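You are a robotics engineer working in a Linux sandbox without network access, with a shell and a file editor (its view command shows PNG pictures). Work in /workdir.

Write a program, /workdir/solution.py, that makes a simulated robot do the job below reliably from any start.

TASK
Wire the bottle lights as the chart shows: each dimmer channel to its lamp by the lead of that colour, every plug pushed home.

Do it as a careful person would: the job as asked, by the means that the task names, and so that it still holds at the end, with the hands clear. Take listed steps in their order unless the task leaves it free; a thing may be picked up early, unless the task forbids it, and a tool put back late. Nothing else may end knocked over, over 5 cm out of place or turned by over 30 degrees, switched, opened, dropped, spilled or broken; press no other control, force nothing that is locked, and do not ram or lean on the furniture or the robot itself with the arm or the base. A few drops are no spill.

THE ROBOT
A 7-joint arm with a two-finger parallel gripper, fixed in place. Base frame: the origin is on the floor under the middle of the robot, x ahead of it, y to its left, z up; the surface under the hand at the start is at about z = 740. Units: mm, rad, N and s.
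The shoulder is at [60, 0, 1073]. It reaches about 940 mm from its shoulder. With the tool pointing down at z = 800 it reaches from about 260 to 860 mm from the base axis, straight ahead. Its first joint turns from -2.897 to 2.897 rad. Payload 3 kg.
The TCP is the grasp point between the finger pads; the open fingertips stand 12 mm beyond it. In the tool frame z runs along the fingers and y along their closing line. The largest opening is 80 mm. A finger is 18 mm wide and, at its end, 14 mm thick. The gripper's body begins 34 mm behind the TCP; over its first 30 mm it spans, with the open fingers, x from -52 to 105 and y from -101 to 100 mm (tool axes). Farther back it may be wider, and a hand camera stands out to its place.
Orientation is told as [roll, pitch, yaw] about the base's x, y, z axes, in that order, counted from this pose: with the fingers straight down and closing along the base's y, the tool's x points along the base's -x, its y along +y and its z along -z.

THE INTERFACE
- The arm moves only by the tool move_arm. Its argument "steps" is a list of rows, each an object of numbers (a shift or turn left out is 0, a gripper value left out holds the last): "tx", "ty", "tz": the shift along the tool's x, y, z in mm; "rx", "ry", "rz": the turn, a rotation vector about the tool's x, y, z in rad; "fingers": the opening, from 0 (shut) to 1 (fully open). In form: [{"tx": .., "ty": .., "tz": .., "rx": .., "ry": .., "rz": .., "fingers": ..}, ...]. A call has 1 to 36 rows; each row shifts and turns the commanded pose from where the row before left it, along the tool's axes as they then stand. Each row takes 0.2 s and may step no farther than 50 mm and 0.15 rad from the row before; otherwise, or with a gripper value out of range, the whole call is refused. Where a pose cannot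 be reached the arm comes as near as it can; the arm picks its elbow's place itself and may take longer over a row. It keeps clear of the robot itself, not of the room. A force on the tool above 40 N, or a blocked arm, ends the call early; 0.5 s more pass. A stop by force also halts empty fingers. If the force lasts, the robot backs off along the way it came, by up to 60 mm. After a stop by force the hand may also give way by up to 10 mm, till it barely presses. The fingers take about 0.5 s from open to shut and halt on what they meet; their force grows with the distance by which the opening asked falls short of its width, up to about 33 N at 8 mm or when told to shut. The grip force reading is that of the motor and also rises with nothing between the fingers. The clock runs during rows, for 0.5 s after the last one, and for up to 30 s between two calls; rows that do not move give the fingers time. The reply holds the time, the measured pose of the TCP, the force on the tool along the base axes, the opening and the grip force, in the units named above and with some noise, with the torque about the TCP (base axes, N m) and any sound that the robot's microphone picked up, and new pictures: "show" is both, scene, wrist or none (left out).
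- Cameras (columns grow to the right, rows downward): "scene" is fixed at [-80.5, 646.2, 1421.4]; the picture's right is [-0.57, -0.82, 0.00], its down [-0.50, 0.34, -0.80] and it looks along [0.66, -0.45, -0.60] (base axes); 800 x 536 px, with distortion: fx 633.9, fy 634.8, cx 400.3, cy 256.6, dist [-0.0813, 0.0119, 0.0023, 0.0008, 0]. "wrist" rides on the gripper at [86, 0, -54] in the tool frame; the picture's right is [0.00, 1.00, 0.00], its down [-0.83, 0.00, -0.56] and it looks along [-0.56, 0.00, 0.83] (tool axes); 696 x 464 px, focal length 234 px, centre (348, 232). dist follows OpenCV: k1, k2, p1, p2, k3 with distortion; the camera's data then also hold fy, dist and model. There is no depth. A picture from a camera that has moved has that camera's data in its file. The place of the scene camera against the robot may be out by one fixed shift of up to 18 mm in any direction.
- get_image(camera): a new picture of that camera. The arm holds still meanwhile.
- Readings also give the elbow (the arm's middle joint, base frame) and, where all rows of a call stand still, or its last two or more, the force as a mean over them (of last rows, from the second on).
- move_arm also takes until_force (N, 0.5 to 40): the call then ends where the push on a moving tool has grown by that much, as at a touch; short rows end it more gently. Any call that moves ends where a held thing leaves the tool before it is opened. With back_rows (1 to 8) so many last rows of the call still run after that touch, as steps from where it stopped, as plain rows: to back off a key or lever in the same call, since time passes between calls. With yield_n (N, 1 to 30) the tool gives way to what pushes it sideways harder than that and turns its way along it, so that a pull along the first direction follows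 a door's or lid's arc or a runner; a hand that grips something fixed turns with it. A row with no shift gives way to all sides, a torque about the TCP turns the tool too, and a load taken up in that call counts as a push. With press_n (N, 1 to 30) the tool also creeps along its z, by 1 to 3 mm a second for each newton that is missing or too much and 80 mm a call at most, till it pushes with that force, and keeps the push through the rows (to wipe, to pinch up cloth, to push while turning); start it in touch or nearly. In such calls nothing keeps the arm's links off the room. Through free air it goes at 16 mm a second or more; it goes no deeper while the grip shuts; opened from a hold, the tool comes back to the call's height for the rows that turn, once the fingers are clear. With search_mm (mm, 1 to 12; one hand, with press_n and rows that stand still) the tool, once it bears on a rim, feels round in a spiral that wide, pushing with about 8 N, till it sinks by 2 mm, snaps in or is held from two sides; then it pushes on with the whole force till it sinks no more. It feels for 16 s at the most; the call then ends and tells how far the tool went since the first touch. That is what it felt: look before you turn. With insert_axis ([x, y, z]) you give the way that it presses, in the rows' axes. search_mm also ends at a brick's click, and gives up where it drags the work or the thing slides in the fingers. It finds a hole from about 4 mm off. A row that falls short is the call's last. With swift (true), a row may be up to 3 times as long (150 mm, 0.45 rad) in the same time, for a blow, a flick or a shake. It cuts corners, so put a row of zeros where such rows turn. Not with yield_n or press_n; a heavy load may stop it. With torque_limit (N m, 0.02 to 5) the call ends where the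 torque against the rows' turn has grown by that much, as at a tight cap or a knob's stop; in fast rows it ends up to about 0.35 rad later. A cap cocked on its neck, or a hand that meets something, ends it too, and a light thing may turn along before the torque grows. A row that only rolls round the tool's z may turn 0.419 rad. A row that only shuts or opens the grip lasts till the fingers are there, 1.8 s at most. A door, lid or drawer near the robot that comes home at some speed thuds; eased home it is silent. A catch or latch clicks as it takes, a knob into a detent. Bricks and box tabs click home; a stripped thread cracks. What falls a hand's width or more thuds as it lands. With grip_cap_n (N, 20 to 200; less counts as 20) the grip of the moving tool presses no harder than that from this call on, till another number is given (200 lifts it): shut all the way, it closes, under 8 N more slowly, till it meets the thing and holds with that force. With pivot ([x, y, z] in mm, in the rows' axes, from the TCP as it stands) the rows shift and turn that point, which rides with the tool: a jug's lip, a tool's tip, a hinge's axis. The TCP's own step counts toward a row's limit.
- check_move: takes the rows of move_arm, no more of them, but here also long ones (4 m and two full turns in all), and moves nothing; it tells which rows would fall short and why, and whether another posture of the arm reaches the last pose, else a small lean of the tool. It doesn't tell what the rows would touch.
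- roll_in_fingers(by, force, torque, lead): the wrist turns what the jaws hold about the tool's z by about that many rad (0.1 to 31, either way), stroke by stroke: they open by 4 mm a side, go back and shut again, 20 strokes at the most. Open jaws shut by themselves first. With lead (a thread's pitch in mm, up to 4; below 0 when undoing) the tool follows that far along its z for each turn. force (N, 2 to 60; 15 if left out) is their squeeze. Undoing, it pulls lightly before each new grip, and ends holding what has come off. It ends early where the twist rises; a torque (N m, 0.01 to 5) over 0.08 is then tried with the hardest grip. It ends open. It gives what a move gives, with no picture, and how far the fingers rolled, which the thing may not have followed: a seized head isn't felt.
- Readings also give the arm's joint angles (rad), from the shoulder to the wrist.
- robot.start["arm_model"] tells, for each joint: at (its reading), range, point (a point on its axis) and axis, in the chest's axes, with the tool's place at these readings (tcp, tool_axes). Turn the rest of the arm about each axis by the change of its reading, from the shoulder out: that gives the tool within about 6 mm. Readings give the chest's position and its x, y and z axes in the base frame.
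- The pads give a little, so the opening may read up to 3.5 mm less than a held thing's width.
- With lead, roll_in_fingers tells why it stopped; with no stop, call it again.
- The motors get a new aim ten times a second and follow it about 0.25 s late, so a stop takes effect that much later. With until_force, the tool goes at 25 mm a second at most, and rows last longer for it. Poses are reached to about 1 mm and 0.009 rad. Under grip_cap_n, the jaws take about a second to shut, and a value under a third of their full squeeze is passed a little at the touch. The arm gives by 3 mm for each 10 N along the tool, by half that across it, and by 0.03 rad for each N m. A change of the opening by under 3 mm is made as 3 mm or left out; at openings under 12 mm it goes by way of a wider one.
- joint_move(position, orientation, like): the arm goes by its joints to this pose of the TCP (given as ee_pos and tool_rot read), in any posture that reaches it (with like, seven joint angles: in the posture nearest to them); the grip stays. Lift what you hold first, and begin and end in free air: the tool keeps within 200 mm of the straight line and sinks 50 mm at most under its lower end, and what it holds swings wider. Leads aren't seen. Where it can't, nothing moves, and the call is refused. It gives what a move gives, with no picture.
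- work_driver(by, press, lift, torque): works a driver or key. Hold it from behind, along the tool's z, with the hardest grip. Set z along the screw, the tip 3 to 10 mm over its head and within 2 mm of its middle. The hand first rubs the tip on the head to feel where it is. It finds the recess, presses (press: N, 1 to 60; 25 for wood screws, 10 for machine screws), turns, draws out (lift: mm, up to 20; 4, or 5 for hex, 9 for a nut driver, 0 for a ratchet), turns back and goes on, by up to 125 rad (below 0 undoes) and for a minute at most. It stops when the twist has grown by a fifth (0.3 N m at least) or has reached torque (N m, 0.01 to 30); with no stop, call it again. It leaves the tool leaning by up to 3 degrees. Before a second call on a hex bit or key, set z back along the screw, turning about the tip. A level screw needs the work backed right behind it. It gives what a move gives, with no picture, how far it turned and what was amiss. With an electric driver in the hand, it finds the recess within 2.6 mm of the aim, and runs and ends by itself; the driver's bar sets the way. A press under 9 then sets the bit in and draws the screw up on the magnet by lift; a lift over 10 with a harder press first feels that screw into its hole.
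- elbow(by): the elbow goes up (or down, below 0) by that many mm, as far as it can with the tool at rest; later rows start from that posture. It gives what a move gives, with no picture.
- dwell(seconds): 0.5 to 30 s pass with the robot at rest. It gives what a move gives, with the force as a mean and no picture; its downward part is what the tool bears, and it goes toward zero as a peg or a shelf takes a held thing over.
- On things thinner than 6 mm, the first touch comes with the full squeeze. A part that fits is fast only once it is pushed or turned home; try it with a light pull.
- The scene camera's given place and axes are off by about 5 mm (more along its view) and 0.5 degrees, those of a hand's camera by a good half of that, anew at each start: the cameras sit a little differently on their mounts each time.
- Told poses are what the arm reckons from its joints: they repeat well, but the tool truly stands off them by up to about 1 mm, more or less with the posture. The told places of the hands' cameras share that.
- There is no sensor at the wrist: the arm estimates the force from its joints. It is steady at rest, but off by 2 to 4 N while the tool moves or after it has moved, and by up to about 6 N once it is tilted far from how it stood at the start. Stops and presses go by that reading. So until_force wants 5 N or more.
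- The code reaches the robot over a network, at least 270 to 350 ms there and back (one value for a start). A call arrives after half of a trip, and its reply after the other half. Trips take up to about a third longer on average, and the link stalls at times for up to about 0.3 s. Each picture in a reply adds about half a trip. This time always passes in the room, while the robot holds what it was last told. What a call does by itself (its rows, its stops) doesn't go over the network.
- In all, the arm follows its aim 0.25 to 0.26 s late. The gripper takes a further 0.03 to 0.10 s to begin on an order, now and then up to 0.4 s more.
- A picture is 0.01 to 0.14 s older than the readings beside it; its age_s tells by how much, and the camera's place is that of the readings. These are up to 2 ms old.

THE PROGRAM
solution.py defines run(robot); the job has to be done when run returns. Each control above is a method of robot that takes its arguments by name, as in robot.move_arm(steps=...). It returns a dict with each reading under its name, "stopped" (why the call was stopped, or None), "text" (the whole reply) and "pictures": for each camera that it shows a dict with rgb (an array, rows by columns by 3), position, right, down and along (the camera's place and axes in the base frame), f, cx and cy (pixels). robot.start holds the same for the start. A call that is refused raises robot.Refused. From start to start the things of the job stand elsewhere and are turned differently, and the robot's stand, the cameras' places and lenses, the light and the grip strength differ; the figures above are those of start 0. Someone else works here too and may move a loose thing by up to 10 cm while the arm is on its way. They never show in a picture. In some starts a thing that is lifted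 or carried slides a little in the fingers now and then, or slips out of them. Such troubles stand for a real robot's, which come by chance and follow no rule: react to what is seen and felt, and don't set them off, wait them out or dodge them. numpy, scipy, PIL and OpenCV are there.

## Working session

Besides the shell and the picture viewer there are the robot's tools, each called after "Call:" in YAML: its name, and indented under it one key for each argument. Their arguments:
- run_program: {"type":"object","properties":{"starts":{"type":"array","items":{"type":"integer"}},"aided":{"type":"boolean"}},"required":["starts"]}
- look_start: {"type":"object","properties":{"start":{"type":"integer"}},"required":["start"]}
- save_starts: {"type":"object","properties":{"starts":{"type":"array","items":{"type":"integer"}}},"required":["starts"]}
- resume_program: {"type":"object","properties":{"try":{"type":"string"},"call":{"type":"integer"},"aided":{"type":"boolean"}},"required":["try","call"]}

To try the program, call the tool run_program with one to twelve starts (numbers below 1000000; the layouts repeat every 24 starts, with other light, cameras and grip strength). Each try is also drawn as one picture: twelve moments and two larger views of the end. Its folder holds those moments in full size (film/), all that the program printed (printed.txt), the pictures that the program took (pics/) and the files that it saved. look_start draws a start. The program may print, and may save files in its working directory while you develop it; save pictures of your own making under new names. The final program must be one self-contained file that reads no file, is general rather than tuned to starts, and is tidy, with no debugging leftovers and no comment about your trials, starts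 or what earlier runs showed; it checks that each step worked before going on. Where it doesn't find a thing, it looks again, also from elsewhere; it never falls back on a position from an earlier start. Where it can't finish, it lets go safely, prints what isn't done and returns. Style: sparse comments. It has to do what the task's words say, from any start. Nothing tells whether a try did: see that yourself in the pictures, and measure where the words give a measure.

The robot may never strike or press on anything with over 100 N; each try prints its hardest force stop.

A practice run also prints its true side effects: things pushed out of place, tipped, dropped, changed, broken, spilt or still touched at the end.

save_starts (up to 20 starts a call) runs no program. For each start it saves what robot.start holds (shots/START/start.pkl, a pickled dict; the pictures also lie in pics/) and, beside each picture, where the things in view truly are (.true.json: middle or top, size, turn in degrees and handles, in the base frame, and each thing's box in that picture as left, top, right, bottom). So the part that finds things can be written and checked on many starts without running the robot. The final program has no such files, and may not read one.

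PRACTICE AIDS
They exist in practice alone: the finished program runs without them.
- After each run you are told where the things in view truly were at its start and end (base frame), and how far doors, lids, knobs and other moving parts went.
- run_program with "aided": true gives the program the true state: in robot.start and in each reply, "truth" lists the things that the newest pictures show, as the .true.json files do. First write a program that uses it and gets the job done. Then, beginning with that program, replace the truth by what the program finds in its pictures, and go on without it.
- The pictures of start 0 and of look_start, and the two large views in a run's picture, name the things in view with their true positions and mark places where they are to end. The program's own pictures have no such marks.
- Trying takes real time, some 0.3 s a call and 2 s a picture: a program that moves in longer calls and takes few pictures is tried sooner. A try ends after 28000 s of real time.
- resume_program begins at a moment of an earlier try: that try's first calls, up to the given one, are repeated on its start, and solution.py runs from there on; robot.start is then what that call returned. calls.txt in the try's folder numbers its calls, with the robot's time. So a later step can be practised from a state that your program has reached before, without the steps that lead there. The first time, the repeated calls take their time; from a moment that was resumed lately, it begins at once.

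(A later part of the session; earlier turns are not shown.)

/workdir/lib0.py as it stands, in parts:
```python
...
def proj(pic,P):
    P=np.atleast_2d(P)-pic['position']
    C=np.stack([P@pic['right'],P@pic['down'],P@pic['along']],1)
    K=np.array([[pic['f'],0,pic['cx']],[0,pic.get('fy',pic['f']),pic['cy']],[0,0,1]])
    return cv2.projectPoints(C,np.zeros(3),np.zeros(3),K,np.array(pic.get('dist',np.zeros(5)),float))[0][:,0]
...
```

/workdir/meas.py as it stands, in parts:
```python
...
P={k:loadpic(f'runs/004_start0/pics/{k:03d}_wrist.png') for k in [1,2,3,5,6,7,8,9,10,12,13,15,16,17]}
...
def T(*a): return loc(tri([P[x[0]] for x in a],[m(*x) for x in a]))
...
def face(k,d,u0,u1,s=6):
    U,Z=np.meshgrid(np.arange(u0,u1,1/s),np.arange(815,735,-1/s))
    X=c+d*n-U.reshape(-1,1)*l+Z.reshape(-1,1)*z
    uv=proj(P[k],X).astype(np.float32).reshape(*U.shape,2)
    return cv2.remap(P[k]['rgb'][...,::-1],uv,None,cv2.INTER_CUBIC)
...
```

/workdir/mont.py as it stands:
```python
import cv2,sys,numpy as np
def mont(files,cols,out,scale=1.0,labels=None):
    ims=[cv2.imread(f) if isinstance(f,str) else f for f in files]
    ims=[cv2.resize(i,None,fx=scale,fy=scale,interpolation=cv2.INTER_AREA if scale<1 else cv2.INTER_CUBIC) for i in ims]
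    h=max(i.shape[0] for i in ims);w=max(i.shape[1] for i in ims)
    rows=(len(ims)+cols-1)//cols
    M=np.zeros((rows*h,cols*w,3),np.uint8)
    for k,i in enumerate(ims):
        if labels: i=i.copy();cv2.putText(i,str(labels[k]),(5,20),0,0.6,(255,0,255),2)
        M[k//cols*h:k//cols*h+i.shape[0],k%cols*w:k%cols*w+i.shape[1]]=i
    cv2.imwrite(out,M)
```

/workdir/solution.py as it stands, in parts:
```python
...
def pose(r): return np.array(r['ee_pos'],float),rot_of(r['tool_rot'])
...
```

Call:
run_program:
  starts: [0]
  aided: true

```text
start 0: the program ran to its end; ended at 111 s after 63 calls; force stops 2, the hardest at 93 N; side effects: none; picture: runs/007_start0/film.png
truly, at the start (base frame, mm): red lead middle [541.0, 2.0, 743.0]; red plug middle [618.0, 83.0, 747.0], turned -61.0 degrees; red plug middle [650.0, 26.0, 747.0], turned -61.0 degrees; yellow lead middle [366.0, 392.0, 744.0]; yellow plug middle [469.0, 434.0, 748.0], turned -85.0 degrees; yellow plug middle [475.0, 368.0, 747.0], turned -85.0 degrees; blue lead middle [480.0, 287.0, 743.0]; blue plug middle [560.0, 365.0, 747.0], turned -64.0 degrees; blue plug middle [590.0, 305.0, 747.0], turned -64.0 degrees; white lead middle [701.0, -84.0, 743.0]; white plug middle [746.0, 17.0, 747.0], turned -41.0 degrees; white plug middle [796.0, -27.0, 747.0], turned -41.0 degrees; green lead middle [381.0, 457.0, 744.0]; green plug middle [451.0, 544.0, 747.0], turned -55.0 degrees; green plug middle [488.0, 490.0, 747.0], turned -56.0 degrees; orange lead middle [533.0, 94.0, 743.0]
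truly, at the end (base frame, mm): red lead middle [541.0, 2.0, 743.0]; red plug middle [618.0, 83.0, 747.0], turned -61.0 degrees; red plug middle [650.0, 26.0, 747.0], turned -61.0 degrees; yellow lead middle [489.0, 291.0, 750.0]; yellow plug middle [449.0, 420.0, 748.0], turned -19.0 degrees; yellow plug middle [636.0, 314.0, 775.0], turned -59.0 degrees; blue lead middle [480.0, 287.0, 743.0]; blue plug middle [560.0, 365.0, 748.0], turned -64.0 degrees; blue plug middle [590.0, 306.0, 747.0], turned -64.0 degrees; white lead middle [701.0, -84.0, 743.0]; white plug middle [746.0, 17.0, 747.0], turned -41.0 degrees; white plug middle [796.0, -27.0, 747.0], turned -41.0 degrees; green lead middle [464.0, 370.0, 748.0]; green plug middle [458.0, 476.0, 748.0], turned -170.0 degrees; green plug middle [493.0, 465.0, 748.0], turned 150.0 degrees; orange lead middle [533.0, 94.0, 743.0]
1, -1.9, 1.4] 31.5 ['out of reach, approached as far as the arm can: row 1 (row 1', 'stopped in row 1: the force on the tool passed its limit at ']
grip 70.4 [-0.1  1.8  0.2] [505.5, 451.6, 786.9] F [-0.2, -1.1, 1.5] 0.0 []
 71.6 [ 5.7 -9.3  1.4] [500.2, 458.3, 786.9] F [0.5, 0.0, 1.8] 0.0 ['out of reach, approached as far as the arm can: row 2 (row 2']
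    yellow [([450, 420, 748], 70, 90), ([634, 315, 775], 29, 92)]
    green [([458, 476, 748], -80, 90), ([493, 465, 748], 239, 91)]
    blue [([560, 365, 748], 26, 90), ([590, 306, 747], 26, 90)]
    yellow [([450, 420, 748], 70, 90), ([634, 315, 775], 29, 92)]
    green [([458, 476, 748], -80, 90), ([493, 465, 748], 239, 91)]
    blue [([560, 365, 748], 26, 90), ([590, 306, 747], 26, 90)]
    yellow [([450, 420, 748], 70, 90), ([634, 315, 775], 29, 92)]
    green [([458, 476, 748], -80, 90), ([493, 465, 748], 239, 91)]
    blue [([560, 365, 748], 26, 90), ([590, 306, 747], 26, 90)]
24.0 88.5 [ 6.8 -8.7  0.8] [684.9, 207.9, 785.3] F [1.0, -0.1, 1.4] 0.0 []
22.5 89.6 [ 6.1 -8.4  1. ] [685.5, 209.0, 785.5] F [0.7, 0.6, 1.2] 0.0 []
21.0 90.7 [ 6.5 -8.3  1.1] [687.2, 209.8, 785.6] F [0.7, 1.0, 1.4] 0.0 []
19.5 91.8 [ 6.8 -8.4  1. ] [688.8, 210.5, 785.5] F [0.8, 0.2, 1.4] 0.0 []
18.0 92.8 [ 6.2 -8.2  0.9] [689.5, 211.4, 785.4] F [0.6, 0.9, 1.7] 0.0 []
16.5 93.8 [ 6.9 -8.3  0.6] [691.5, 212.1, 785.1] F [-0.2, -0.3, 2.4] 0.0 []
15.0 94.9 [ 7.1 -8.6  0.6] [693.0, 212.6, 785.1] F [0.2, -0.5, 2.0] 0.0 []
13.5 95.9 [ 6.2 -8.7  0.8] [693.4, 213.2, 785.3] F [-0.4, -0.6, 2.1] 0.0 []
12.0 97.0 [ 6.9 -8.5  1. ] [695.4, 214.2, 785.5] F [-0.6, -0.9, 1.9] 0.0 []
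10.5 98.0 [ 6.7 -8.8  0.8] [696.5, 214.6, 785.3] F [-2.9, -2.6, 1.9] 0.0 []
9.0 99.0 [ 5.3 -9.4  0.4] [696.4, 214.8, 784.9] F [-5.6, -3.7, 1.3] 0.0 []
7.5 100.0 [  4.7 -11.   -0.4] [697.1, 213.9, 784.1] F [-7.7, -4.6, 0.8] 0.0 []
6.0 101.1 [  4.3 -11.3  -0.2] [698.0, 214.4, 784.3] F [-9.0, -5.4, 0.7] 0.0 []
4.5 102.1 [  4.9 -10.9  -0.4] [699.9, 215.5, 784.1] F [-9.9, -5.9, 1.2] 0.0 []
3.0 103.1 [  4.3 -11.5  -0.2] [700.6, 215.7, 784.3] F [-10.4, -5.2, 1.1] 0.0 []
    green [([458, 476, 748], -80, 90), ([493, 465, 748], 239, 91)]
    yellow [([449, 420, 748], 71, 90), ([636, 314, 775], 31, 92)]
grip 107.4 [  6.4 -10.1   0.3] [707.0, 205.6, 784.5] F [-0.3, -0.7, 1.4] 22.1 []
    yellow [([449, 420, 748], 71, 90), ([636, 314, 775], 31, 92)]
    green [([458, 476, 748], -80, 90), ([493, 465, 748], 239, 91)]
    blue [([560, 365, 748], 26, 90), ([590, 306, 747], 26, 90)]
```

```bash
cd /workdir; d=$(ls -d runs/* | tail -1); echo $d; cut -c1-150 $d/printed.txt | head -52; python3 -c "
from mont import *
import glob
f=sorted(glob.glob('$d/pics/*scene.png'))[1:]
a=[cv2.imread(x)[:,60:660] for x in f]
mont(a,4,'tmp/m0.png',0.75,[x[-13:-4] for x in f])
"
```

```text
runs/007_start0
grip 7.5 [ 0.5 -0.8  0.7] [472.5, 366.9, 756.2] F [1.6, -0.9, 1.9] 13.7 []
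    yellow [([478, 449, 748], 31, 89), ([474, 369, 897], 29, 92)]
    green [([442, 537, 748], 52, 90), ([488, 492, 748], 48, 90)]
    yellow [([481, 452, 752], 123, 70), ([474, 369, 997], 29, 92)]
    green [([436, 531, 748], 63, 90), ([488, 494, 749], 63, 84)]
    yellow [([457, 398, 762], 180, 23), ([473, 369, 1097], 29, 92)]
    green [([446, 526, 753], 58, 60), ([477, 464, 751], 55, 71)]
    yellow [([370, 317, 857], 203, 6), ([473, 369, 1197], 29, 92)]
    green [([458, 476, 748], -81, 90), ([494, 464, 748], 238, 92)]
    yellow [([378, 322, 855], 202, 5), ([473, 369, 1197], 29, 92)]
    green [([458, 476, 748], -81, 90), ([494, 464, 748], 238, 92)]
    yellow [([489, 473, 834], 197, 10), ([521, 477, 1180], 29, 92)]
    green [([458, 476, 748], -81, 90), ([494, 464, 748], 238, 92)]
    yellow [([467, 457, 785], 200, 5), ([521, 477, 1131], 29, 92)]
    green [([458, 476, 748], -81, 90), ([494, 464, 748], 238, 92)]
    yellow [([444, 441, 760], 191, 35), ([469, 447, 1071], 29, 92)]
    green [([457, 476, 747], -81, 90), ([493, 464, 748], 238, 92)]
    yellow [([439, 434, 753], 170, 63), ([441, 395, 1001], 29, 92)]
    green [([457, 476, 747], -81, 90), ([493, 464, 748], 238, 92)]
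    yellow [([440, 427, 748], 49, 90), ([445, 329, 911], 29, 92)]
    green [([457, 476, 747], -81, 90), ([493, 464, 748], 238, 92)]
    yellow [([446, 422, 748], 57, 90), ([528, 285, 841], 29, 92)]
    green [([457, 476, 747], -81, 90), ([493, 464, 748], 238, 92)]
24.0 44.0 [-1.4 -0.3 -0.6] [622.3, 309.6, 783.9] F [0.6, -0.9, 1.7] 13.7 []
22.5 45.1 [-1.3 -0.8 -0.3] [623.7, 309.9, 784.2] F [0.5, -0.5, 1.9] 13.7 []
21.0 46.1 [-0.7 -1.6 -0.3] [625.6, 309.8, 784.2] F [1.5, -2.7, 1.8] 13.7 []
19.5 47.1 [-1.  -1.7 -0.1] [626.6, 310.5, 784.4] F [2.2, -3.7, 1.5] 13.7 []
18.0 48.1 [-1.4 -1.7 -0.4] [627.5, 311.2, 784.1] F [0.7, -4.0, 1.2] 13.7 []
16.5 49.2 [-2.1 -2.3 -0.2] [628.1, 311.4, 784.3] F [-1.8, -5.5, 2.3] 13.7 []
15.0 50.2 [-2.5 -2.7 -0.2] [629.0, 311.7, 784.3] F [-3.0, -7.7, 2.9] 13.7 []
13.5 51.2 [-2.6 -2.4 -0.2] [630.2, 312.8, 784.3] F [-3.6, -6.6, 3.5] 13.7 []
12.0 52.4 [-2.3 -2.6 -0.3] [631.8, 313.4, 784.2] F [-3.2, -6.3, 2.5] 13.7 ['heard: snap']
    green [([458, 476, 748], -80, 90), ([493, 465, 748], 239, 91)]
    yellow [([450, 420, 748], 70, 90), ([634, 315, 775], 29, 92)]
grip 56.3 [-1.2 -0.3 -0.3] [630.7, 313.1, 783.9] F [1.7, 0.8, 0.9] 21.6 []
    yellow [([450, 420, 748], 70, 90), ([634, 315, 775], 29, 92)]
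    green [([458, 476, 748], -80, 90), ([493, 465, 748], 239, 91)]
 65.5 [  8.1 -19.1   5.3] [512.9, 465.6, 880.8] F [1.3, -0.7, 0.7] 31.5 ['out of reach, approached as far as the arm can: row 18 (row ']
 67.2 [0. 0. 0.] [505.7, 449.2, 787.4] F [1.0, -2.1, 0.3] 31.5 ['stopped in row 4: the force on the tool passed its limit at ']
 68.4 [0. 0. 0.] [505.6, 449.8, 786.7] F [0.1, -1.9, 1.4] 31.5 ['out of reach, approached as far as the arm can: row 1 (row 1', 'stopped in row 1: the
grip 70.4 [-0.1  1.8  0.2] [505.5, 451.6, 786.9] F [-0.2, -1.1, 1.5] 0.0 []
 71.6 [ 5.7 -9.3  1.4] [500.2, 458.3, 786.9] F [0.5, 0.0, 1.8] 0.0 ['out of reach, approached as far as the arm can: row 2 (row 2']
    yellow [([450, 420, 748], 70, 90), ([634, 315, 775], 29, 92)]
    green [([458, 476, 748], -80, 90), ([493, 465, 748], 239, 91)]
    blue [([560, 365, 748], 26, 90), ([590, 306, 747], 26, 90)]
    yellow [([450, 420, 748], 70, 90), ([634, 315, 775], 29, 92)]
    green [([458, 476, 748], -80, 90), ([493, 465, 748], 239, 91)]
    blue [([560, 365, 748], 26, 90), ([590, 306, 747], 26, 90)]
    yellow [([450, 420, 748], 70, 90), ([634, 315, 775], 29, 92)]
    green [([458, 476, 748], -80, 90), ([493, 465, 748], 239, 91)]
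    blue [([560, 365, 748], 26, 90), ([590, 306, 747], 26, 90)]
24.0 88.5 [ 6.8 -8.7  0.8] [684.9, 207.9, 785.3] F [1.0, -0.1, 1.4] 0.0 []
```

View /workdir/tmp/m0.png

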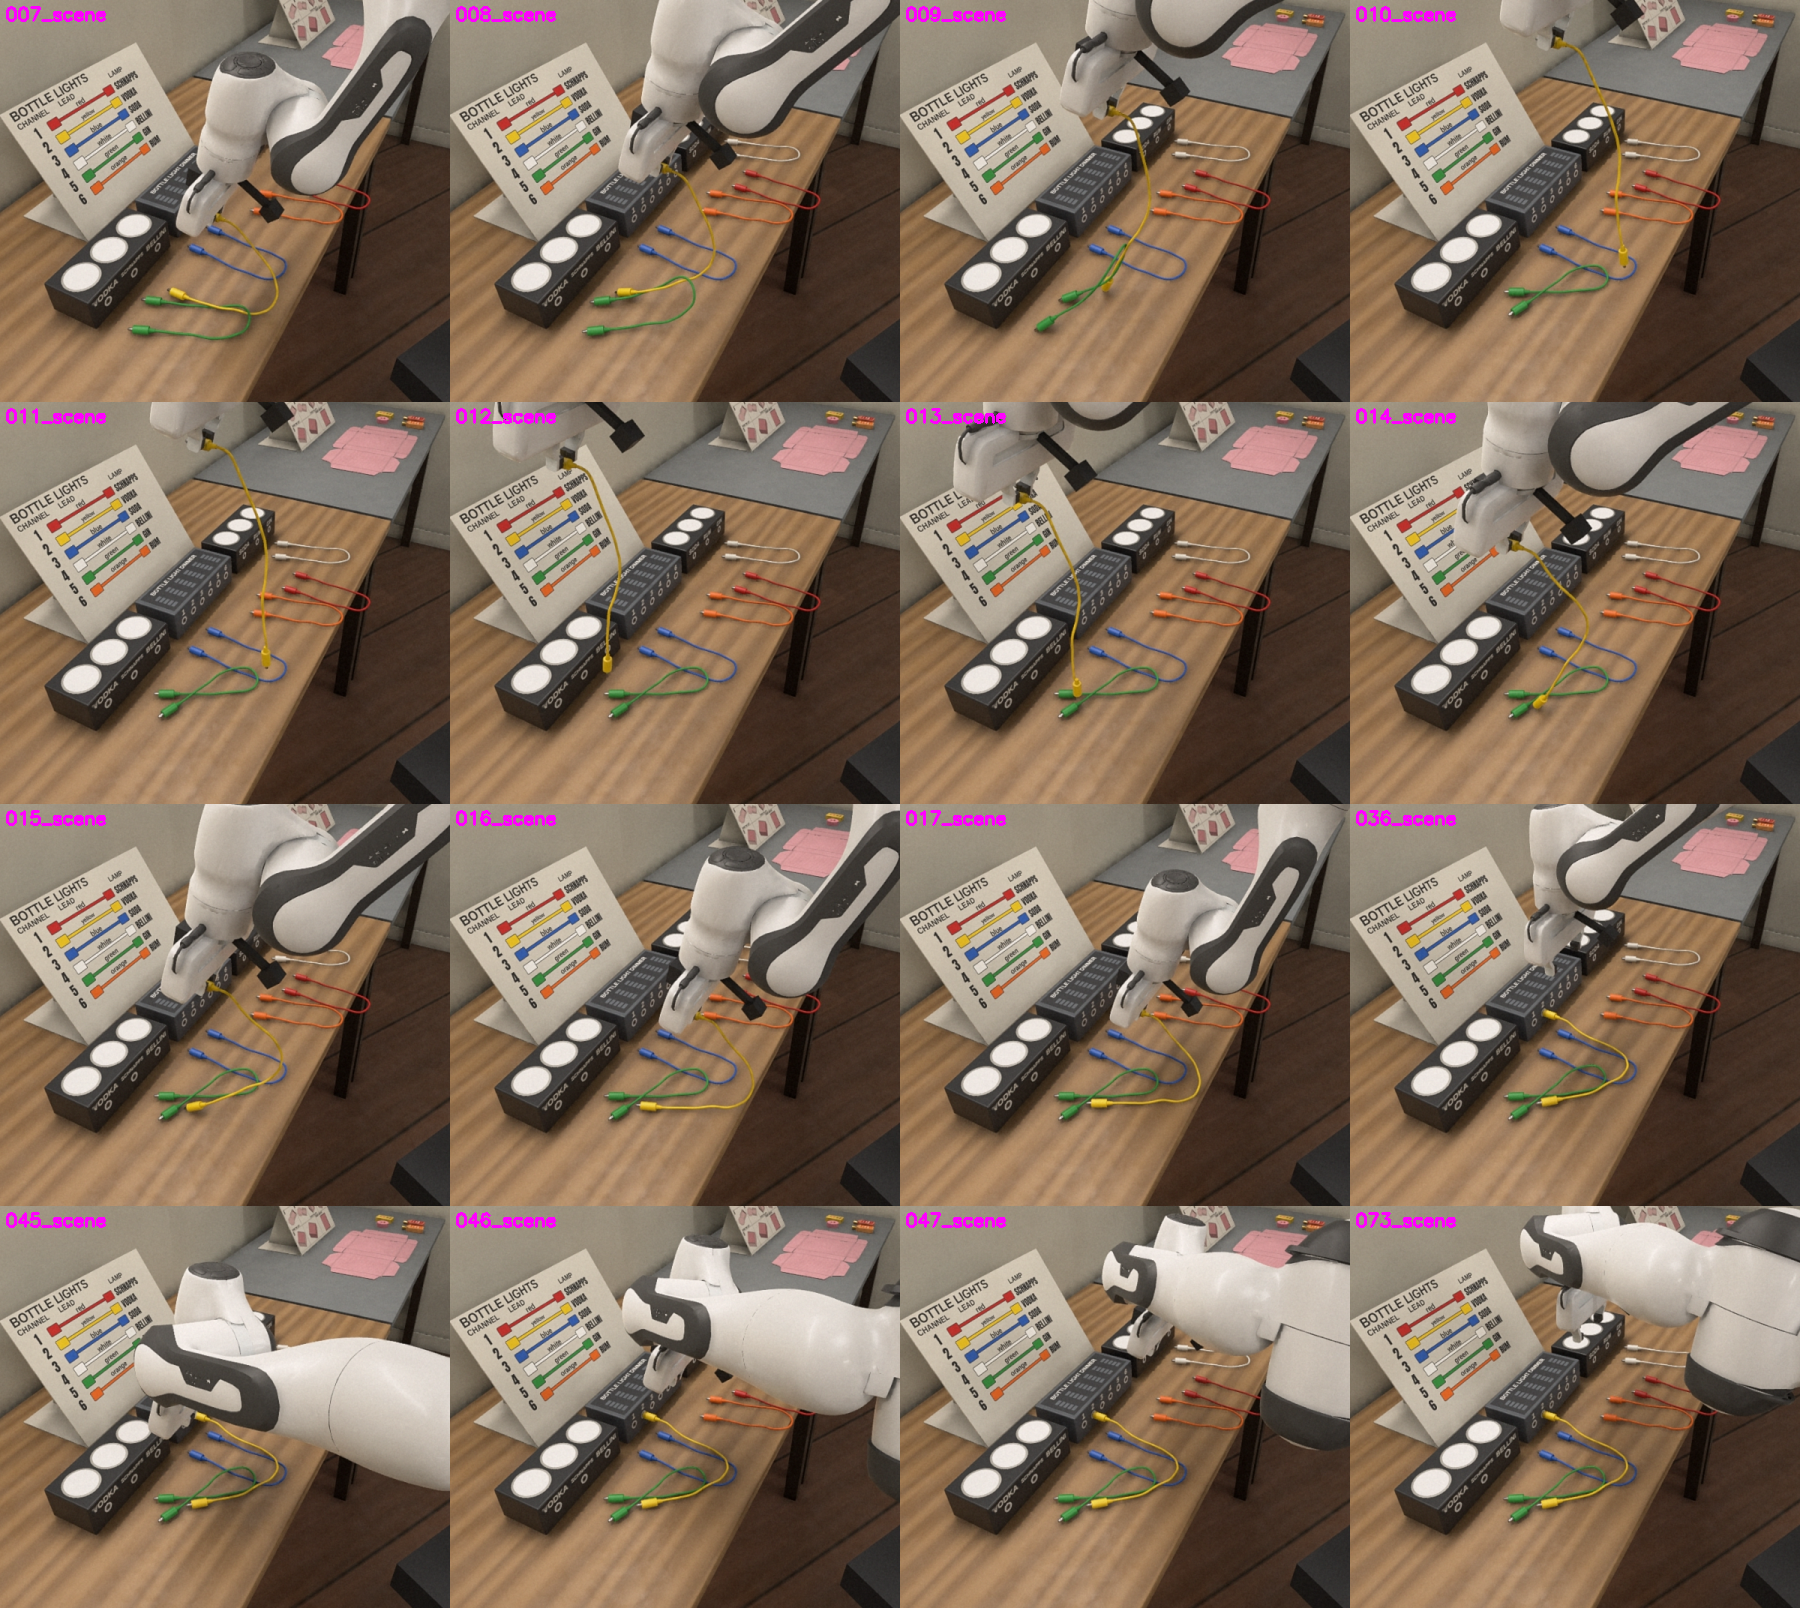

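```bash
cd /workdir; cat > t1.py <<'E'
from meas import *
from mont import mont
print('disc',T((1,196,385),(2,984,437)),T((1,260,385),(2,1077,437)),T((1,645,386),(2,1647,443)))
c0=c-8.2*n+39*l
def plane(k,z0,s=2):
    U,V=np.meshgrid(np.arange(420,-420,-1/s),np.arange(130,-30,-1/s))
    X=c0+U.reshape(-1,1)*l+V.reshape(-1,1)*n+z0*z
    uv=proj(P[k],X).astype(np.float32).reshape(*U.shape,2)
    im=cv2.remap(P[k]['rgb'][...,::-1],uv,None,cv2.INTER_CUBIC)
    for x in range(40,1680,100): cv2.line(im,(x,0),(x,20),(0,0,255),1)
    for y in range(60,320,100): cv2.line(im,(0,y),(20,y),(0,0,255),1)
    return im
a=plane(1,815);b=plane(2,815)
f=face(5,-8,-150,-10,12)[200:700]
cv2.imwrite('tmp/m0.png',np.vstack([a,b,f]))
E
python3 t1.py
```

```text
disc [  39.1 -295.2  816. ] [  39.8 -222.1  815.5] [ 32.7 218.  824. ]
```

View /workdir/tmp/m0.png

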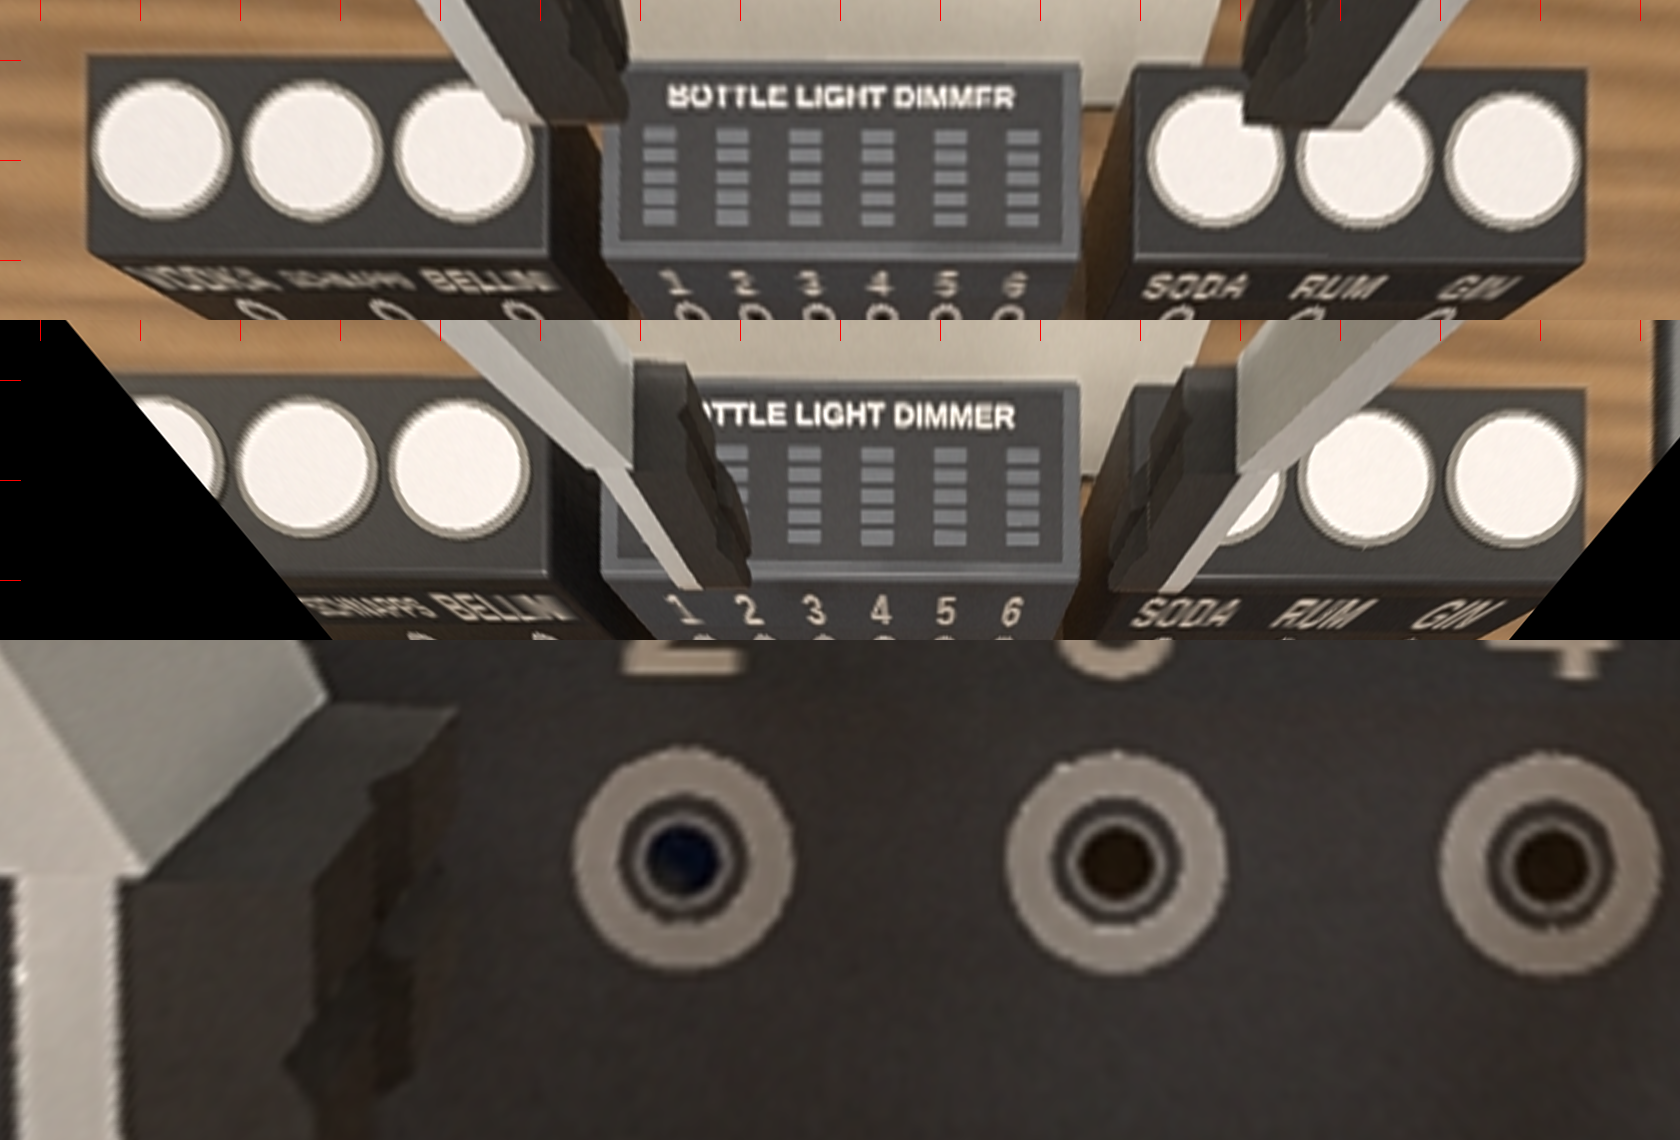

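Call:
save_starts:
  starts: [999999,500001,123456,7777,31415,271828,1000,64000]

```text
shots/999999: start.pkl, pics/000_scene.true.json, pics/000_wrist.true.json
shots/500001: start.pkl, pics/000_scene.true.json, pics/000_wrist.true.json
shots/123456: start.pkl, pics/000_scene.true.json, pics/000_wrist.true.json
shots/7777: start.pkl, pics/000_scene.true.json, pics/000_wrist.true.json
shots/31415: start.pkl, pics/000_scene.true.json, pics/000_wrist.true.json
shots/271828: start.pkl, pics/000_scene.true.json, pics/000_wrist.true.json
shots/1000: start.pkl, pics/000_scene.true.json, pics/000_wrist.true.json
shots/64000: start.pkl, pics/000_scene.true.json, pics/000_wrist.true.json
```

```bash
cd /workdir; mkdir -p src; cat > src/a_core.py <<'E'
"""Wires the bottle lights: each dimmer channel to its lamp by the lead that the chart names."""
import itertools

import cv2
import numpy as np
from scipy import ndimage
from scipy.optimize import least_squares
from scipy.spatial.transform import Rotation

# The chart (lead: channel, lamp) and the labels on the boxes, from left to right.
CHART = {'red': ('1', 'SCHNAPPS'), 'yellow': ('2', 'VODKA'), 'blue': ('3', 'SODA'),
         'white': ('4', 'BELLINI'), 'green': ('5', 'GIN'), 'orange': ('6', 'RUM')}
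LABELS = (('VODKA', 'SCHNAPPS', 'BELLINI'), ('1', '2', '3', '4', '5', '6'), ('SODA', 'RUM', 'GIN'))
COLOURS = tuple(CHART)

# Sizes in mm. A plug's place is the middle of its barrel.
TABLE = 740.0
SOCKET_Z = TABLE + 36.0
BOX_TOP = TABLE + 72.0
BOX_DEPTH = 96.0
BOX_WIDTHS = (230.0, 240.0, 230.0)
BOX_PITCHES = (75.0, 36.0, 75.0)
BOX_SPACING = 262.5
DISC_R = 32.0
BARREL_R, BARREL_HALF = 7.5, 14.5
SLEEVE, PIN = 10.0, 9.0
CORD_R, CORD_LENGTH = 2.25, 360.0

UP = np.array([0.0, 0.0, 1.0])
TOOL_DOWN = np.diag([-1.0, 1.0, -1.0])


def unit(v):
    return v / np.linalg.norm(v, axis=-1, keepdims=True)


def heading(yaw):
    return np.array([np.cos(yaw), np.sin(yaw), 0.0])


def yaw_of(v):
    return float(np.arctan2(v[1], v[0]))


def wrap(angle):
    return (angle + np.pi) % (2 * np.pi) - np.pi


def turn(vector):
    return Rotation.from_rotvec(vector).as_matrix()


def tool_axes(yaw, lean=0.0, roll=0.0):
    """Fingers down and facing along yaw; lean swings their tips forward, roll to the left."""
    return Rotation.from_euler('ZXY', [yaw, roll, -lean]).as_matrix() @ TOOL_DOWN


def pose_of(reply):
    axes = Rotation.from_euler('xyz', reply['tool_rot']).as_matrix() @ TOOL_DOWN
    return np.array(reply['ee_pos'], float), axes


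class View:
    """A picture with its camera. mount corrects a hand camera: shift and turn in its own axes."""

    def __init__(self, picture, mount=None):
        self.rgb = np.ascontiguousarray(picture['rgb'])
        self.gray = cv2.cvtColor(self.rgb, cv2.COLOR_RGB2GRAY).astype(np.float32)
        self.focal = np.array([picture['f'], picture.get('fy', picture['f'])], float)
        self.middle = np.array([picture['cx'], picture['cy']], float) - 0.5
        self.dist = np.array(picture.get('dist', np.zeros(5)), float)
        self.told_place = np.array(picture['position'], float)
        told = np.array([picture['right'], picture['down'], picture['along']], float).T
        self.told_axes = Rotation.from_matrix(told).as_matrix()
        self.set_mount(np.zeros(6) if mount is None else mount)

    def set_mount(self, mount):
        self.place = self.told_place + self.told_axes @ mount[:3]
        self.axes = self.told_axes @ turn(mount[3:])

    def depth(self, points):
        return (np.asarray(points) - self.place) @ self.axes[:, 2]

    def project(self, points):
        local = (np.asarray(points, float) - self.place) @ self.axes
        xy = local[..., :2] / np.maximum(local[..., 2:], 1e-3)
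        if self.dist.any():
            k1, k2, p1, p2, k3 = self.dist
            x, y = np.moveaxis(np.clip(xy, -1.5, 1.5), -1, 0)
            r2 = x * x + y * y
            gain = 1 + r2 * (k1 + r2 * (k2 + r2 * k3))
            xy = np.stack([x * gain + 2 * p1 * x * y + p2 * (r2 + 2 * x * x),
                           y * gain + 2 * p2 * x * y + p1 * (r2 + 2 * y * y)], -1)
        return np.clip(xy * self.focal + self.middle, -3e4, 3e4)

    def rays(self, pixels):
        xy = (np.asarray(pixels, float) - self.middle) / self.focal
        if self.dist.any():
            xy = cv2.undistortPoints(xy.reshape(-1, 1, 2), np.eye(3), self.dist).reshape(xy.shape)
        return unit(np.concatenate([xy, np.ones_like(xy[..., :1])], -1) @ self.axes.T)

    def at_height(self, pixels, z):
        rays = self.rays(pixels)
        return self.place + rays * (z - self.place[2]) / np.minimum(rays[..., 2:], -1e-3)

    def sample(self, image, points, outside=0, how=cv2.INTER_LINEAR):
        """The image's values at a 2-D array of points."""
        return cv2.remap(image, self.project(points).astype(np.float32), None, how,
                         borderMode=cv2.BORDER_CONSTANT, borderValue=outside)


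def grid(origin, across, down, half_width, half_height, step):
    u = np.arange(-round(half_width / step), round(half_width / step) + 1) * step
    v = np.arange(-round(half_height / step), round(half_height / step) + 1) * step
    return origin + u[None, :, None] * across + v[:, None, None] * down


E
cat > src/b_boxes.py <<'E'
class Box:
    """The dimmer or a lamp box. middle lies on its socket face, and ahead points into that face."""

    def __init__(self, index, middle, yaw):
        self.names, self.width = LABELS[index], BOX_WIDTHS[index]
        count = len(self.names)
        self.offsets = ((count - 1) / 2 - np.arange(count)) * BOX_PITCHES[index]
        self.put(middle, yaw)

    def put(self, middle, yaw):
        self.middle, self.yaw = np.array([middle[0], middle[1], SOCKET_Z]), float(yaw)
        self.ahead, self.left = heading(yaw), heading(yaw + np.pi / 2)

    def sockets(self):
        return self.middle + self.offsets[:, None] * self.left

    def socket(self, name):
        return self.sockets()[self.names.index(name)]

    def distance(self, points):
        """How far points lie outside the box; below zero inside it."""
        d = points - self.middle
        out = np.stack([np.abs(d @ self.ahead - BOX_DEPTH / 2) - BOX_DEPTH / 2,
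                        np.abs(d @ self.left) - self.width / 2, points[..., 2] - BOX_TOP], -1)
        return np.linalg.norm(np.maximum(out, 0), axis=-1) + np.minimum(out.max(-1), 0)


def find_discs(view):
    """Middles of the white lamp discs in a view."""
    step = 2.5
    points = grid(np.array([200.0, 0.0, BOX_TOP + 1]), np.eye(3)[0], np.eye(3)[1], 950, 1100, step)
    top = view.sample(view.rgb.min(2).astype(np.float32), points)
    top[view.depth(points) < 50] = 0
    v, u = np.mgrid[-18:19, -18:19] * step
    r = np.hypot(u, v)
    template = np.clip((DISC_R + 1 - r) / step + 0.5, 0, 1).astype(np.float32)
    inside = (r < DISC_R + 8).astype(np.float32)
    template = (template - (template * inside).sum() / inside.sum()) * inside
    mean = cv2.filter2D(top, -1, inside / inside.sum())
    spread = np.sqrt(np.maximum(cv2.filter2D(top * top, -1, inside / inside.sum()) - mean ** 2, 400))
    score = cv2.filter2D(top, -1, template) / (spread * np.linalg.norm(template) * np.sqrt(inside.sum()))
    return list(points[(score > 0.6) & (score == ndimage.maximum_filter(score, 15))][:, :2])


def fit_row(discs):
    """The three boxes, from the lamp discs at both ends of the row; None if too few match."""
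    discs = np.array(discs).reshape(-1, 2)
    along = np.array([side * BOX_SPACING + k * BOX_PITCHES[0] for side in (-1, 1) for k in (-1, 0, 1)])
    best, best_score = None, 3.3
    for a, b in itertools.combinations(discs, 2):
        for i, j in itertools.product(range(3), range(3, 6)):
            if abs(np.linalg.norm(b - a) - along[j] + along[i]) > 25:
                continue
            way = unit(b - a)
            middle = (a + b - (along[i] + along[j]) * way) / 2
            miss = np.linalg.norm(middle + along[:, None, None] * way - discs, axis=2).min(1)
            fit = np.maximum(1 - (miss / 25) ** 2, 0)
            if fit.sum() > best_score and (fit[[0, 3]].max() > 0.5 and fit[[2, 5]].max() > 0.5):
                best, best_score = (middle, way), fit.sum()
    if best is None:
        return None
    middle, way = best
    ahead = np.array([way[1], -way[0]])
    ahead *= np.sign(ahead @ middle)
    face, left = middle - ahead * BOX_DEPTH / 2, np.array([-ahead[1], ahead[0]])
    return [Box(i, face + (1 - i) * BOX_SPACING * left, yaw_of(ahead)) for i in range(3)]


E
cat > dev.py <<'E'
import glob,json,pickle
def load(*parts):
    g={}
    exec(compile(''.join(open(f).read() for f in sorted(glob.glob('/workdir/src/*.py')) if not parts or f.split('/')[-1][0] in parts),'src','exec'),g)
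    return g
def loadpic(f):
    import cv2
    d=json.load(open(f.replace('.png','.json')))
    d['rgb']=cv2.imread(f)[...,::-1].copy();return d
E
cat > t2.py <<'E'
from dev import *
globals().update(load('a','b'))
import time
for s in sorted(int(x.split('/')[1]) for x in glob.glob('shots/*')):
    d=pickle.load(open(f'shots/{s}/start.pkl','rb'));t=time.time()
    ds=find_discs(View(d['pictures']['scene']));dw=find_discs(View(d['pictures']['wrist']))
    b=fit_row(ds+dw);b2=fit_row(ds)
    S=np.array([60,0,0])
    print(s,s%24,len(ds),len(dw),b and (b[1].middle[:2].round(),round(np.degrees(b[1].yaw),1)),b2 and (b2[1].middle-b[1].middle)[:2].round(),b and [(int(np.linalg.norm((p-S)[:2])),int(np.degrees(b[1].yaw-yaw_of(p-S)))) for p in (b[0].sockets()[0],b[1].middle,b[2].sockets()[2])],round(time.time()-t,1))
E
python3 t2.py | sed 's/np.float64//g; s/array//g'; python3 -c "
from mont import *
r=[999999, 500001, 123456, 7777, 31415, 271828, 1000, 64000]
mont([f'shots/{i}/pics/000_scene.png' for i in r],4,f'tmp/m0.png',0.6,r)"
```

```text
0 0 7 5 (([683., 257.]), (29.8)) [0. 0.] [(714, -20), (674, 7), (792, 32)] 0.4
1 1 7 6 (([748., 317.]), (30.1)) [0. 0.] [(800, -19), (758, 5), (857, 28)] 0.3
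2 2 6 7 (([727., 278.]), (30.0)) [18. -9.] [(757, -18), (722, 7), (835, 30)] 0.3
3 3 7 3 (([345., 692.]), (74.6)) [0. 0.] [(782, -18), (748, 6), (857, 29)] 0.3
4 4 7 3 (([627., 177.]), (30.1)) [-0. -2.] [(615, -19), (594, 12), (745, 38)] 0.3
5 5 7 7 (([706., 329.]), (29.9)) [0. 0.] [(783, -22), (724, 2), (815, 27)] 0.3
6 6 6 5 (([668., 347.]), (29.7)) [0. 0.] [(777, -25), (700, 0), (777, 25)] 0.3
7 7 6 3 (([746., 281.]), (30.2)) [0. 0.] [(771, -17), (741, 7), (855, 30)] 0.3
8 8 10 6 (([681., 328.]), (30.2)) [16.  9.] [(766, -23), (702, 2), (791, 27)] 0.3
9 9 7 5 (([676., 227.]), (30.5)) [0. 2.] [(682, -18), (656, 10), (789, 35)] 0.3
10 10 6 8 (([628., 277.]), (28.8)) [ 9. -3.] [(701, -25), (631, 2), (730, 30)] 0.3
11 11 7 7 (([673., 292.]), (30.1)) [0. 0.] [(733, -22), (679, 4), (782, 30)] 0.3
12 12 6 5 (([729., 275.]), (30.4)) [0. 0.] [(753, -18), (723, 8), (839, 31)] 0.3
13 13 6 4 (([675., 270.]), (29.8)) [-1. -4.] [(718, -21), (671, 6), (782, 31)] 0.3
14 14 7 3 (([671., 231.]), (30.3)) [0. 0.] [(683, -19), (653, 9), (783, 34)] 0.3
15 15 7 6 (([419., 616.]), (75.3)) [0. 0.] [(702, -12), (713, 15), (866, 37)] 0.3
16 16 6 7 (([723., 325.]), (29.9)) [ 1. -3.] [(791, -21), (738, 3), (832, 27)] 0.3
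17 17 8 5 (([366., 591.]), (74.4)) [0. 0.] [(682, -17), (665, 11), (805, 35)] 0.3
18 18 6 6 (([369., 639.]), (75.1)) [0. 0.] [(725, -16), (709, 10), (841, 34)] 0.3
19 19 6 6 (([391., 573.]), (75.1)) [-20.   1.] [(659, -14), (661, 15), (817, 38)] 0.3
20 20 7 3 (([349., 602.]), (75.5)) [-8.  1.] [(687, -17), (667, 11), (804, 35)] 0.3
21 21 8 3 (([355., 612.]), (75.9)) [-5. -5.] [(695, -16), (679, 11), (817, 35)] 0.3
22 22 8 6 (([676., 283.]), (29.3)) [-0.  3.] [(731, -22), (677, 4), (781, 30)] 0.3
23 23 10 7 (([697., 340.]), (29.3)) [0. 0.] [(790, -24), (722, 1), (803, 26)] 0.3
24 0 6 8 (([676., 286.]), (30.3)) [0. 0.] [(729, -22), (678, 5), (785, 30)] 0.3
25 1 7 7 (([721., 326.]), (30.0)) [-1. 27.] [(790, -21), (736, 3), (830, 27)] 0.3
26 2 6 6 (([727., 300.]), (29.6)) [0. 0.] [(775, -20), (730, 5), (833, 29)] 0.3
27 3 7 3 (([361., 675.]), (76.0)) [-0. -4.] [(757, -16), (739, 9), (864, 32)] 0.3
48 0 6 8 (([680., 271.]), (31.2)) [-1. -8.] [(715, -20), (676, 7), (794, 32)] 0.3
49 1 6 4 (([731., 329.]), (28.2)) [11.  1.] [(808, -22), (747, 2), (831, 26)] 0.3
1000 16 6 2 (([740., 315.]), (30.1)) [0. 0.] [(792, -19), (749, 5), (849, 28)] 0.3
7777 1 7 3 (([730., 320.]), (30.1)) [0. 0.] [(789, -20), (742, 4), (839, 28)] 0.3
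31415 23 6 6 (([682., 323.]), (32.0)) [4. 9.] [(753, -21), (700, 4), (801, 29)] 0.3
64000 16 7 5 (([741., 322.]), (30.4)) [0. 0.] [(797, -19), (753, 5), (852, 28)] 0.3
123456 0 7 4 (([687., 270.]), (29.9)) [0. 0.] [(725, -20), (682, 6), (795, 31)] 0.3
271828 4 7 3 (([637., 180.]), (29.9)) [0. 0.] [(624, -19), (604, 12), (754, 38)] 0.3
500001 9 5 6 (([680., 225.]), (30.1)) [  7. -10.] [(685, -18), (659, 10), (791, 34)] 0.3
999999 15 7 2 (([437., 612.]), (74.8)) [0. 0.] [(703, -11), (719, 16), (876, 38)] 0.3
```

View /workdir/tmp/m0.png

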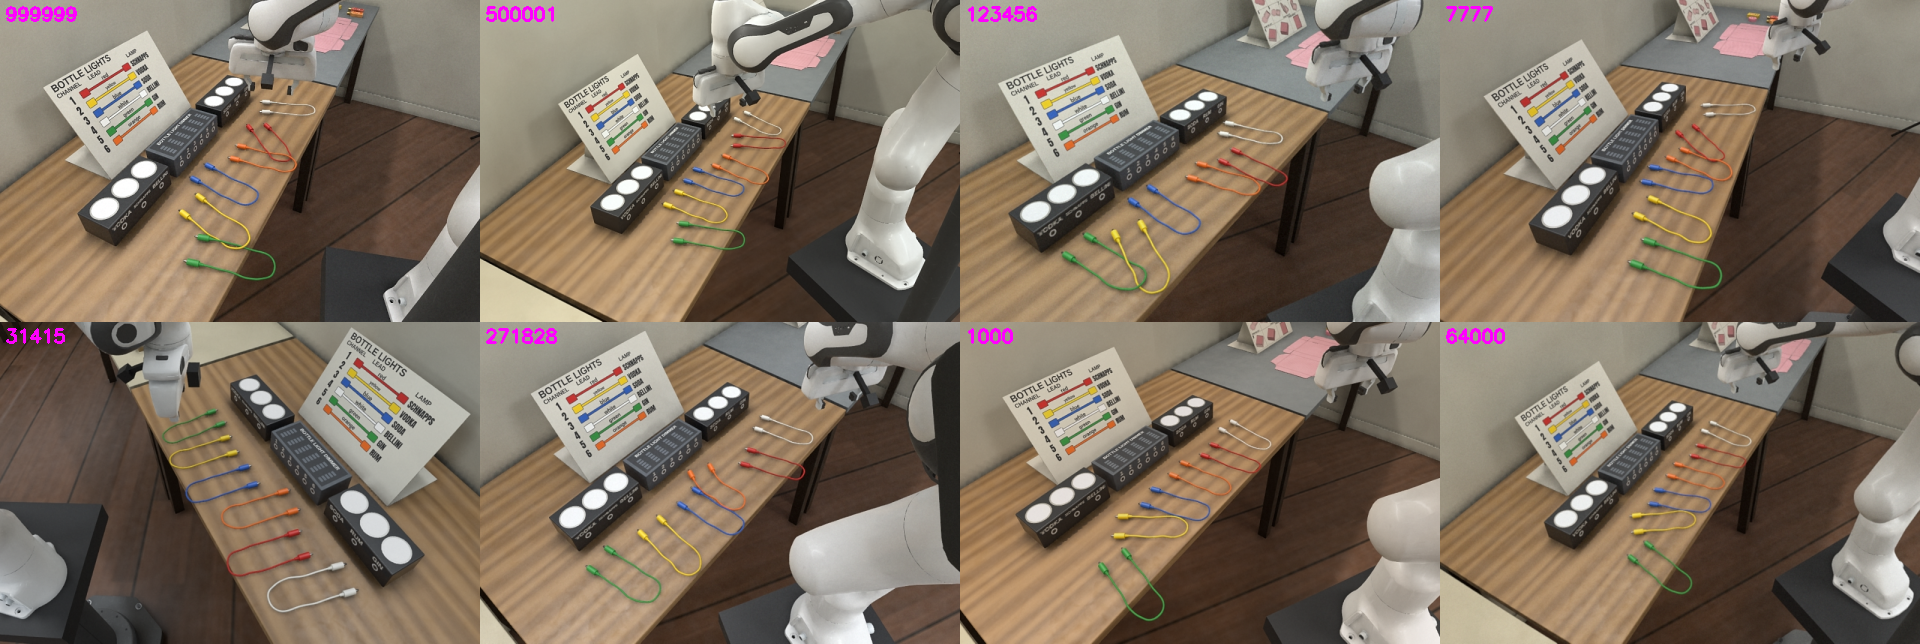

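```bash
cd /workdir; cat > src/e_arm.py <<'E'
class Arm:
    """Moves the tool through poses in the base frame and keeps track of the commanded pose."""

    def __init__(self, robot):
        self.robot, self.reply = robot, robot.start
        self.place, self.axes = pose_of(robot.start)
        self.mount = np.zeros(6)
        self.heard = ''

    @property
    def gap(self):
        return self.reply['finger_gap']

    @property
    def force(self):
        return np.array(self.reply['wrist_force'], float)

    def measured(self):
        return pose_of(self.reply)

    def view(self):
        return View(self.reply['pictures']['wrist'], self.mount)

    def rows(self, poses, step):
        place, axes, rows = self.place, self.axes, []
        for goal, goal_axes in poses:
            goal_axes = axes if goal_axes is None else goal_axes
            shift, twist = goal - place, Rotation.from_matrix(axes.T @ goal_axes).as_rotvec()
            count = int(max(1, np.ceil(np.linalg.norm(shift) / step), np.ceil(np.linalg.norm(twist) / 0.13)))
            for _ in range(count):
                values = np.concatenate([axes.T @ shift, twist]) / count
                place, axes = place + shift / count, axes @ turn(twist / count)
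                rows.append((dict(zip(('tx', 'ty', 'tz', 'rx', 'ry', 'rz'), map(float, values))), place, axes))
        return rows

    def follow(self, poses, step=40.0, gap=None, look=False, rest=0, loaded=False, **options):
        """Goes through (place, axes) poses; False where the arm was stopped or fell short."""
        rows = self.rows(poses, step)
        rows += [({}, *rows[-1][1:])] * (rest + look)
        if gap is not None:
            rows[0][0]['fingers'] = float(gap) / 80
        self.heard = ''
        while rows:
            part, rows = rows[:36], rows[36:]
            self.reply = self.robot.move_arm(steps=[row for row, _, _ in part],
                                             show='wrist' if look and not rows else 'none', **options)
            self.heard += ''.join(line for line in self.reply['text'].splitlines() if line.startswith('heard'))
            self.place, self.axes = part[-1][1:]
            place, axes = self.measured()
            failed = bool(self.reply['stopped']) or 'out of reach' in self.reply['text']
            astray = (np.linalg.norm(place - self.place) > 3
                      or Rotation.from_matrix(axes.T @ self.axes).magnitude() > 0.015)
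            if failed or astray and not loaded:
                self.place, self.axes = place, axes
            if failed:
                return False
        return True

    def go(self, place, axes=None, **options):
        return self.follow([(place, axes)], **options)

    def grip(self, gap, **options):
        return self.go(self.place, gap=gap, rest=2, loaded=True, **options)


E
cat > col1.py <<'E'
def run(robot):
    arm=Arm(robot)
    discs=[d for p in robot.start['pictures'].values() for d in find_discs(View(p))]
    boxes=fit_row(discs);b=boxes[1]
    def spot(n,l,z): return b.middle+n*b.ahead+l*b.left+(z-SOCKET_Z)*UP
    arm.go(spot(-150,0,1010),tool_axes(b.yaw,-0.1),look=True,gap=0)
    boxes=fit_row(find_discs(arm.view())) or boxes;b=boxes[1]
    print(b.middle,b.yaw)
    for n,l,z,yaw,lean,roll in ((-100,0,850,0,0.1,0),(-100,90,850,-0.6,0.1,0),(-110,200,830,0,0.4,0),(-100,-90,850,0.6,0.1,0),(-110,-200,830,0,0.3,-0.3),(-70,0,810,0,0.3,0)):
        arm.go(spot(n,l,z),tool_axes(b.yaw+yaw,lean,roll),look=True,gap=80)
    for l in (-315,-105,105,315):
        arm.go(spot(-144,l,890),tool_axes(b.yaw),look=True,gap=80)
    import json
    json.dump(robot.start['truth'],open('truth.json','w'))
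E
cat src/a_*.py src/b_*.py src/e_*.py col1.py > solution.py
```

```text
(no output)
```

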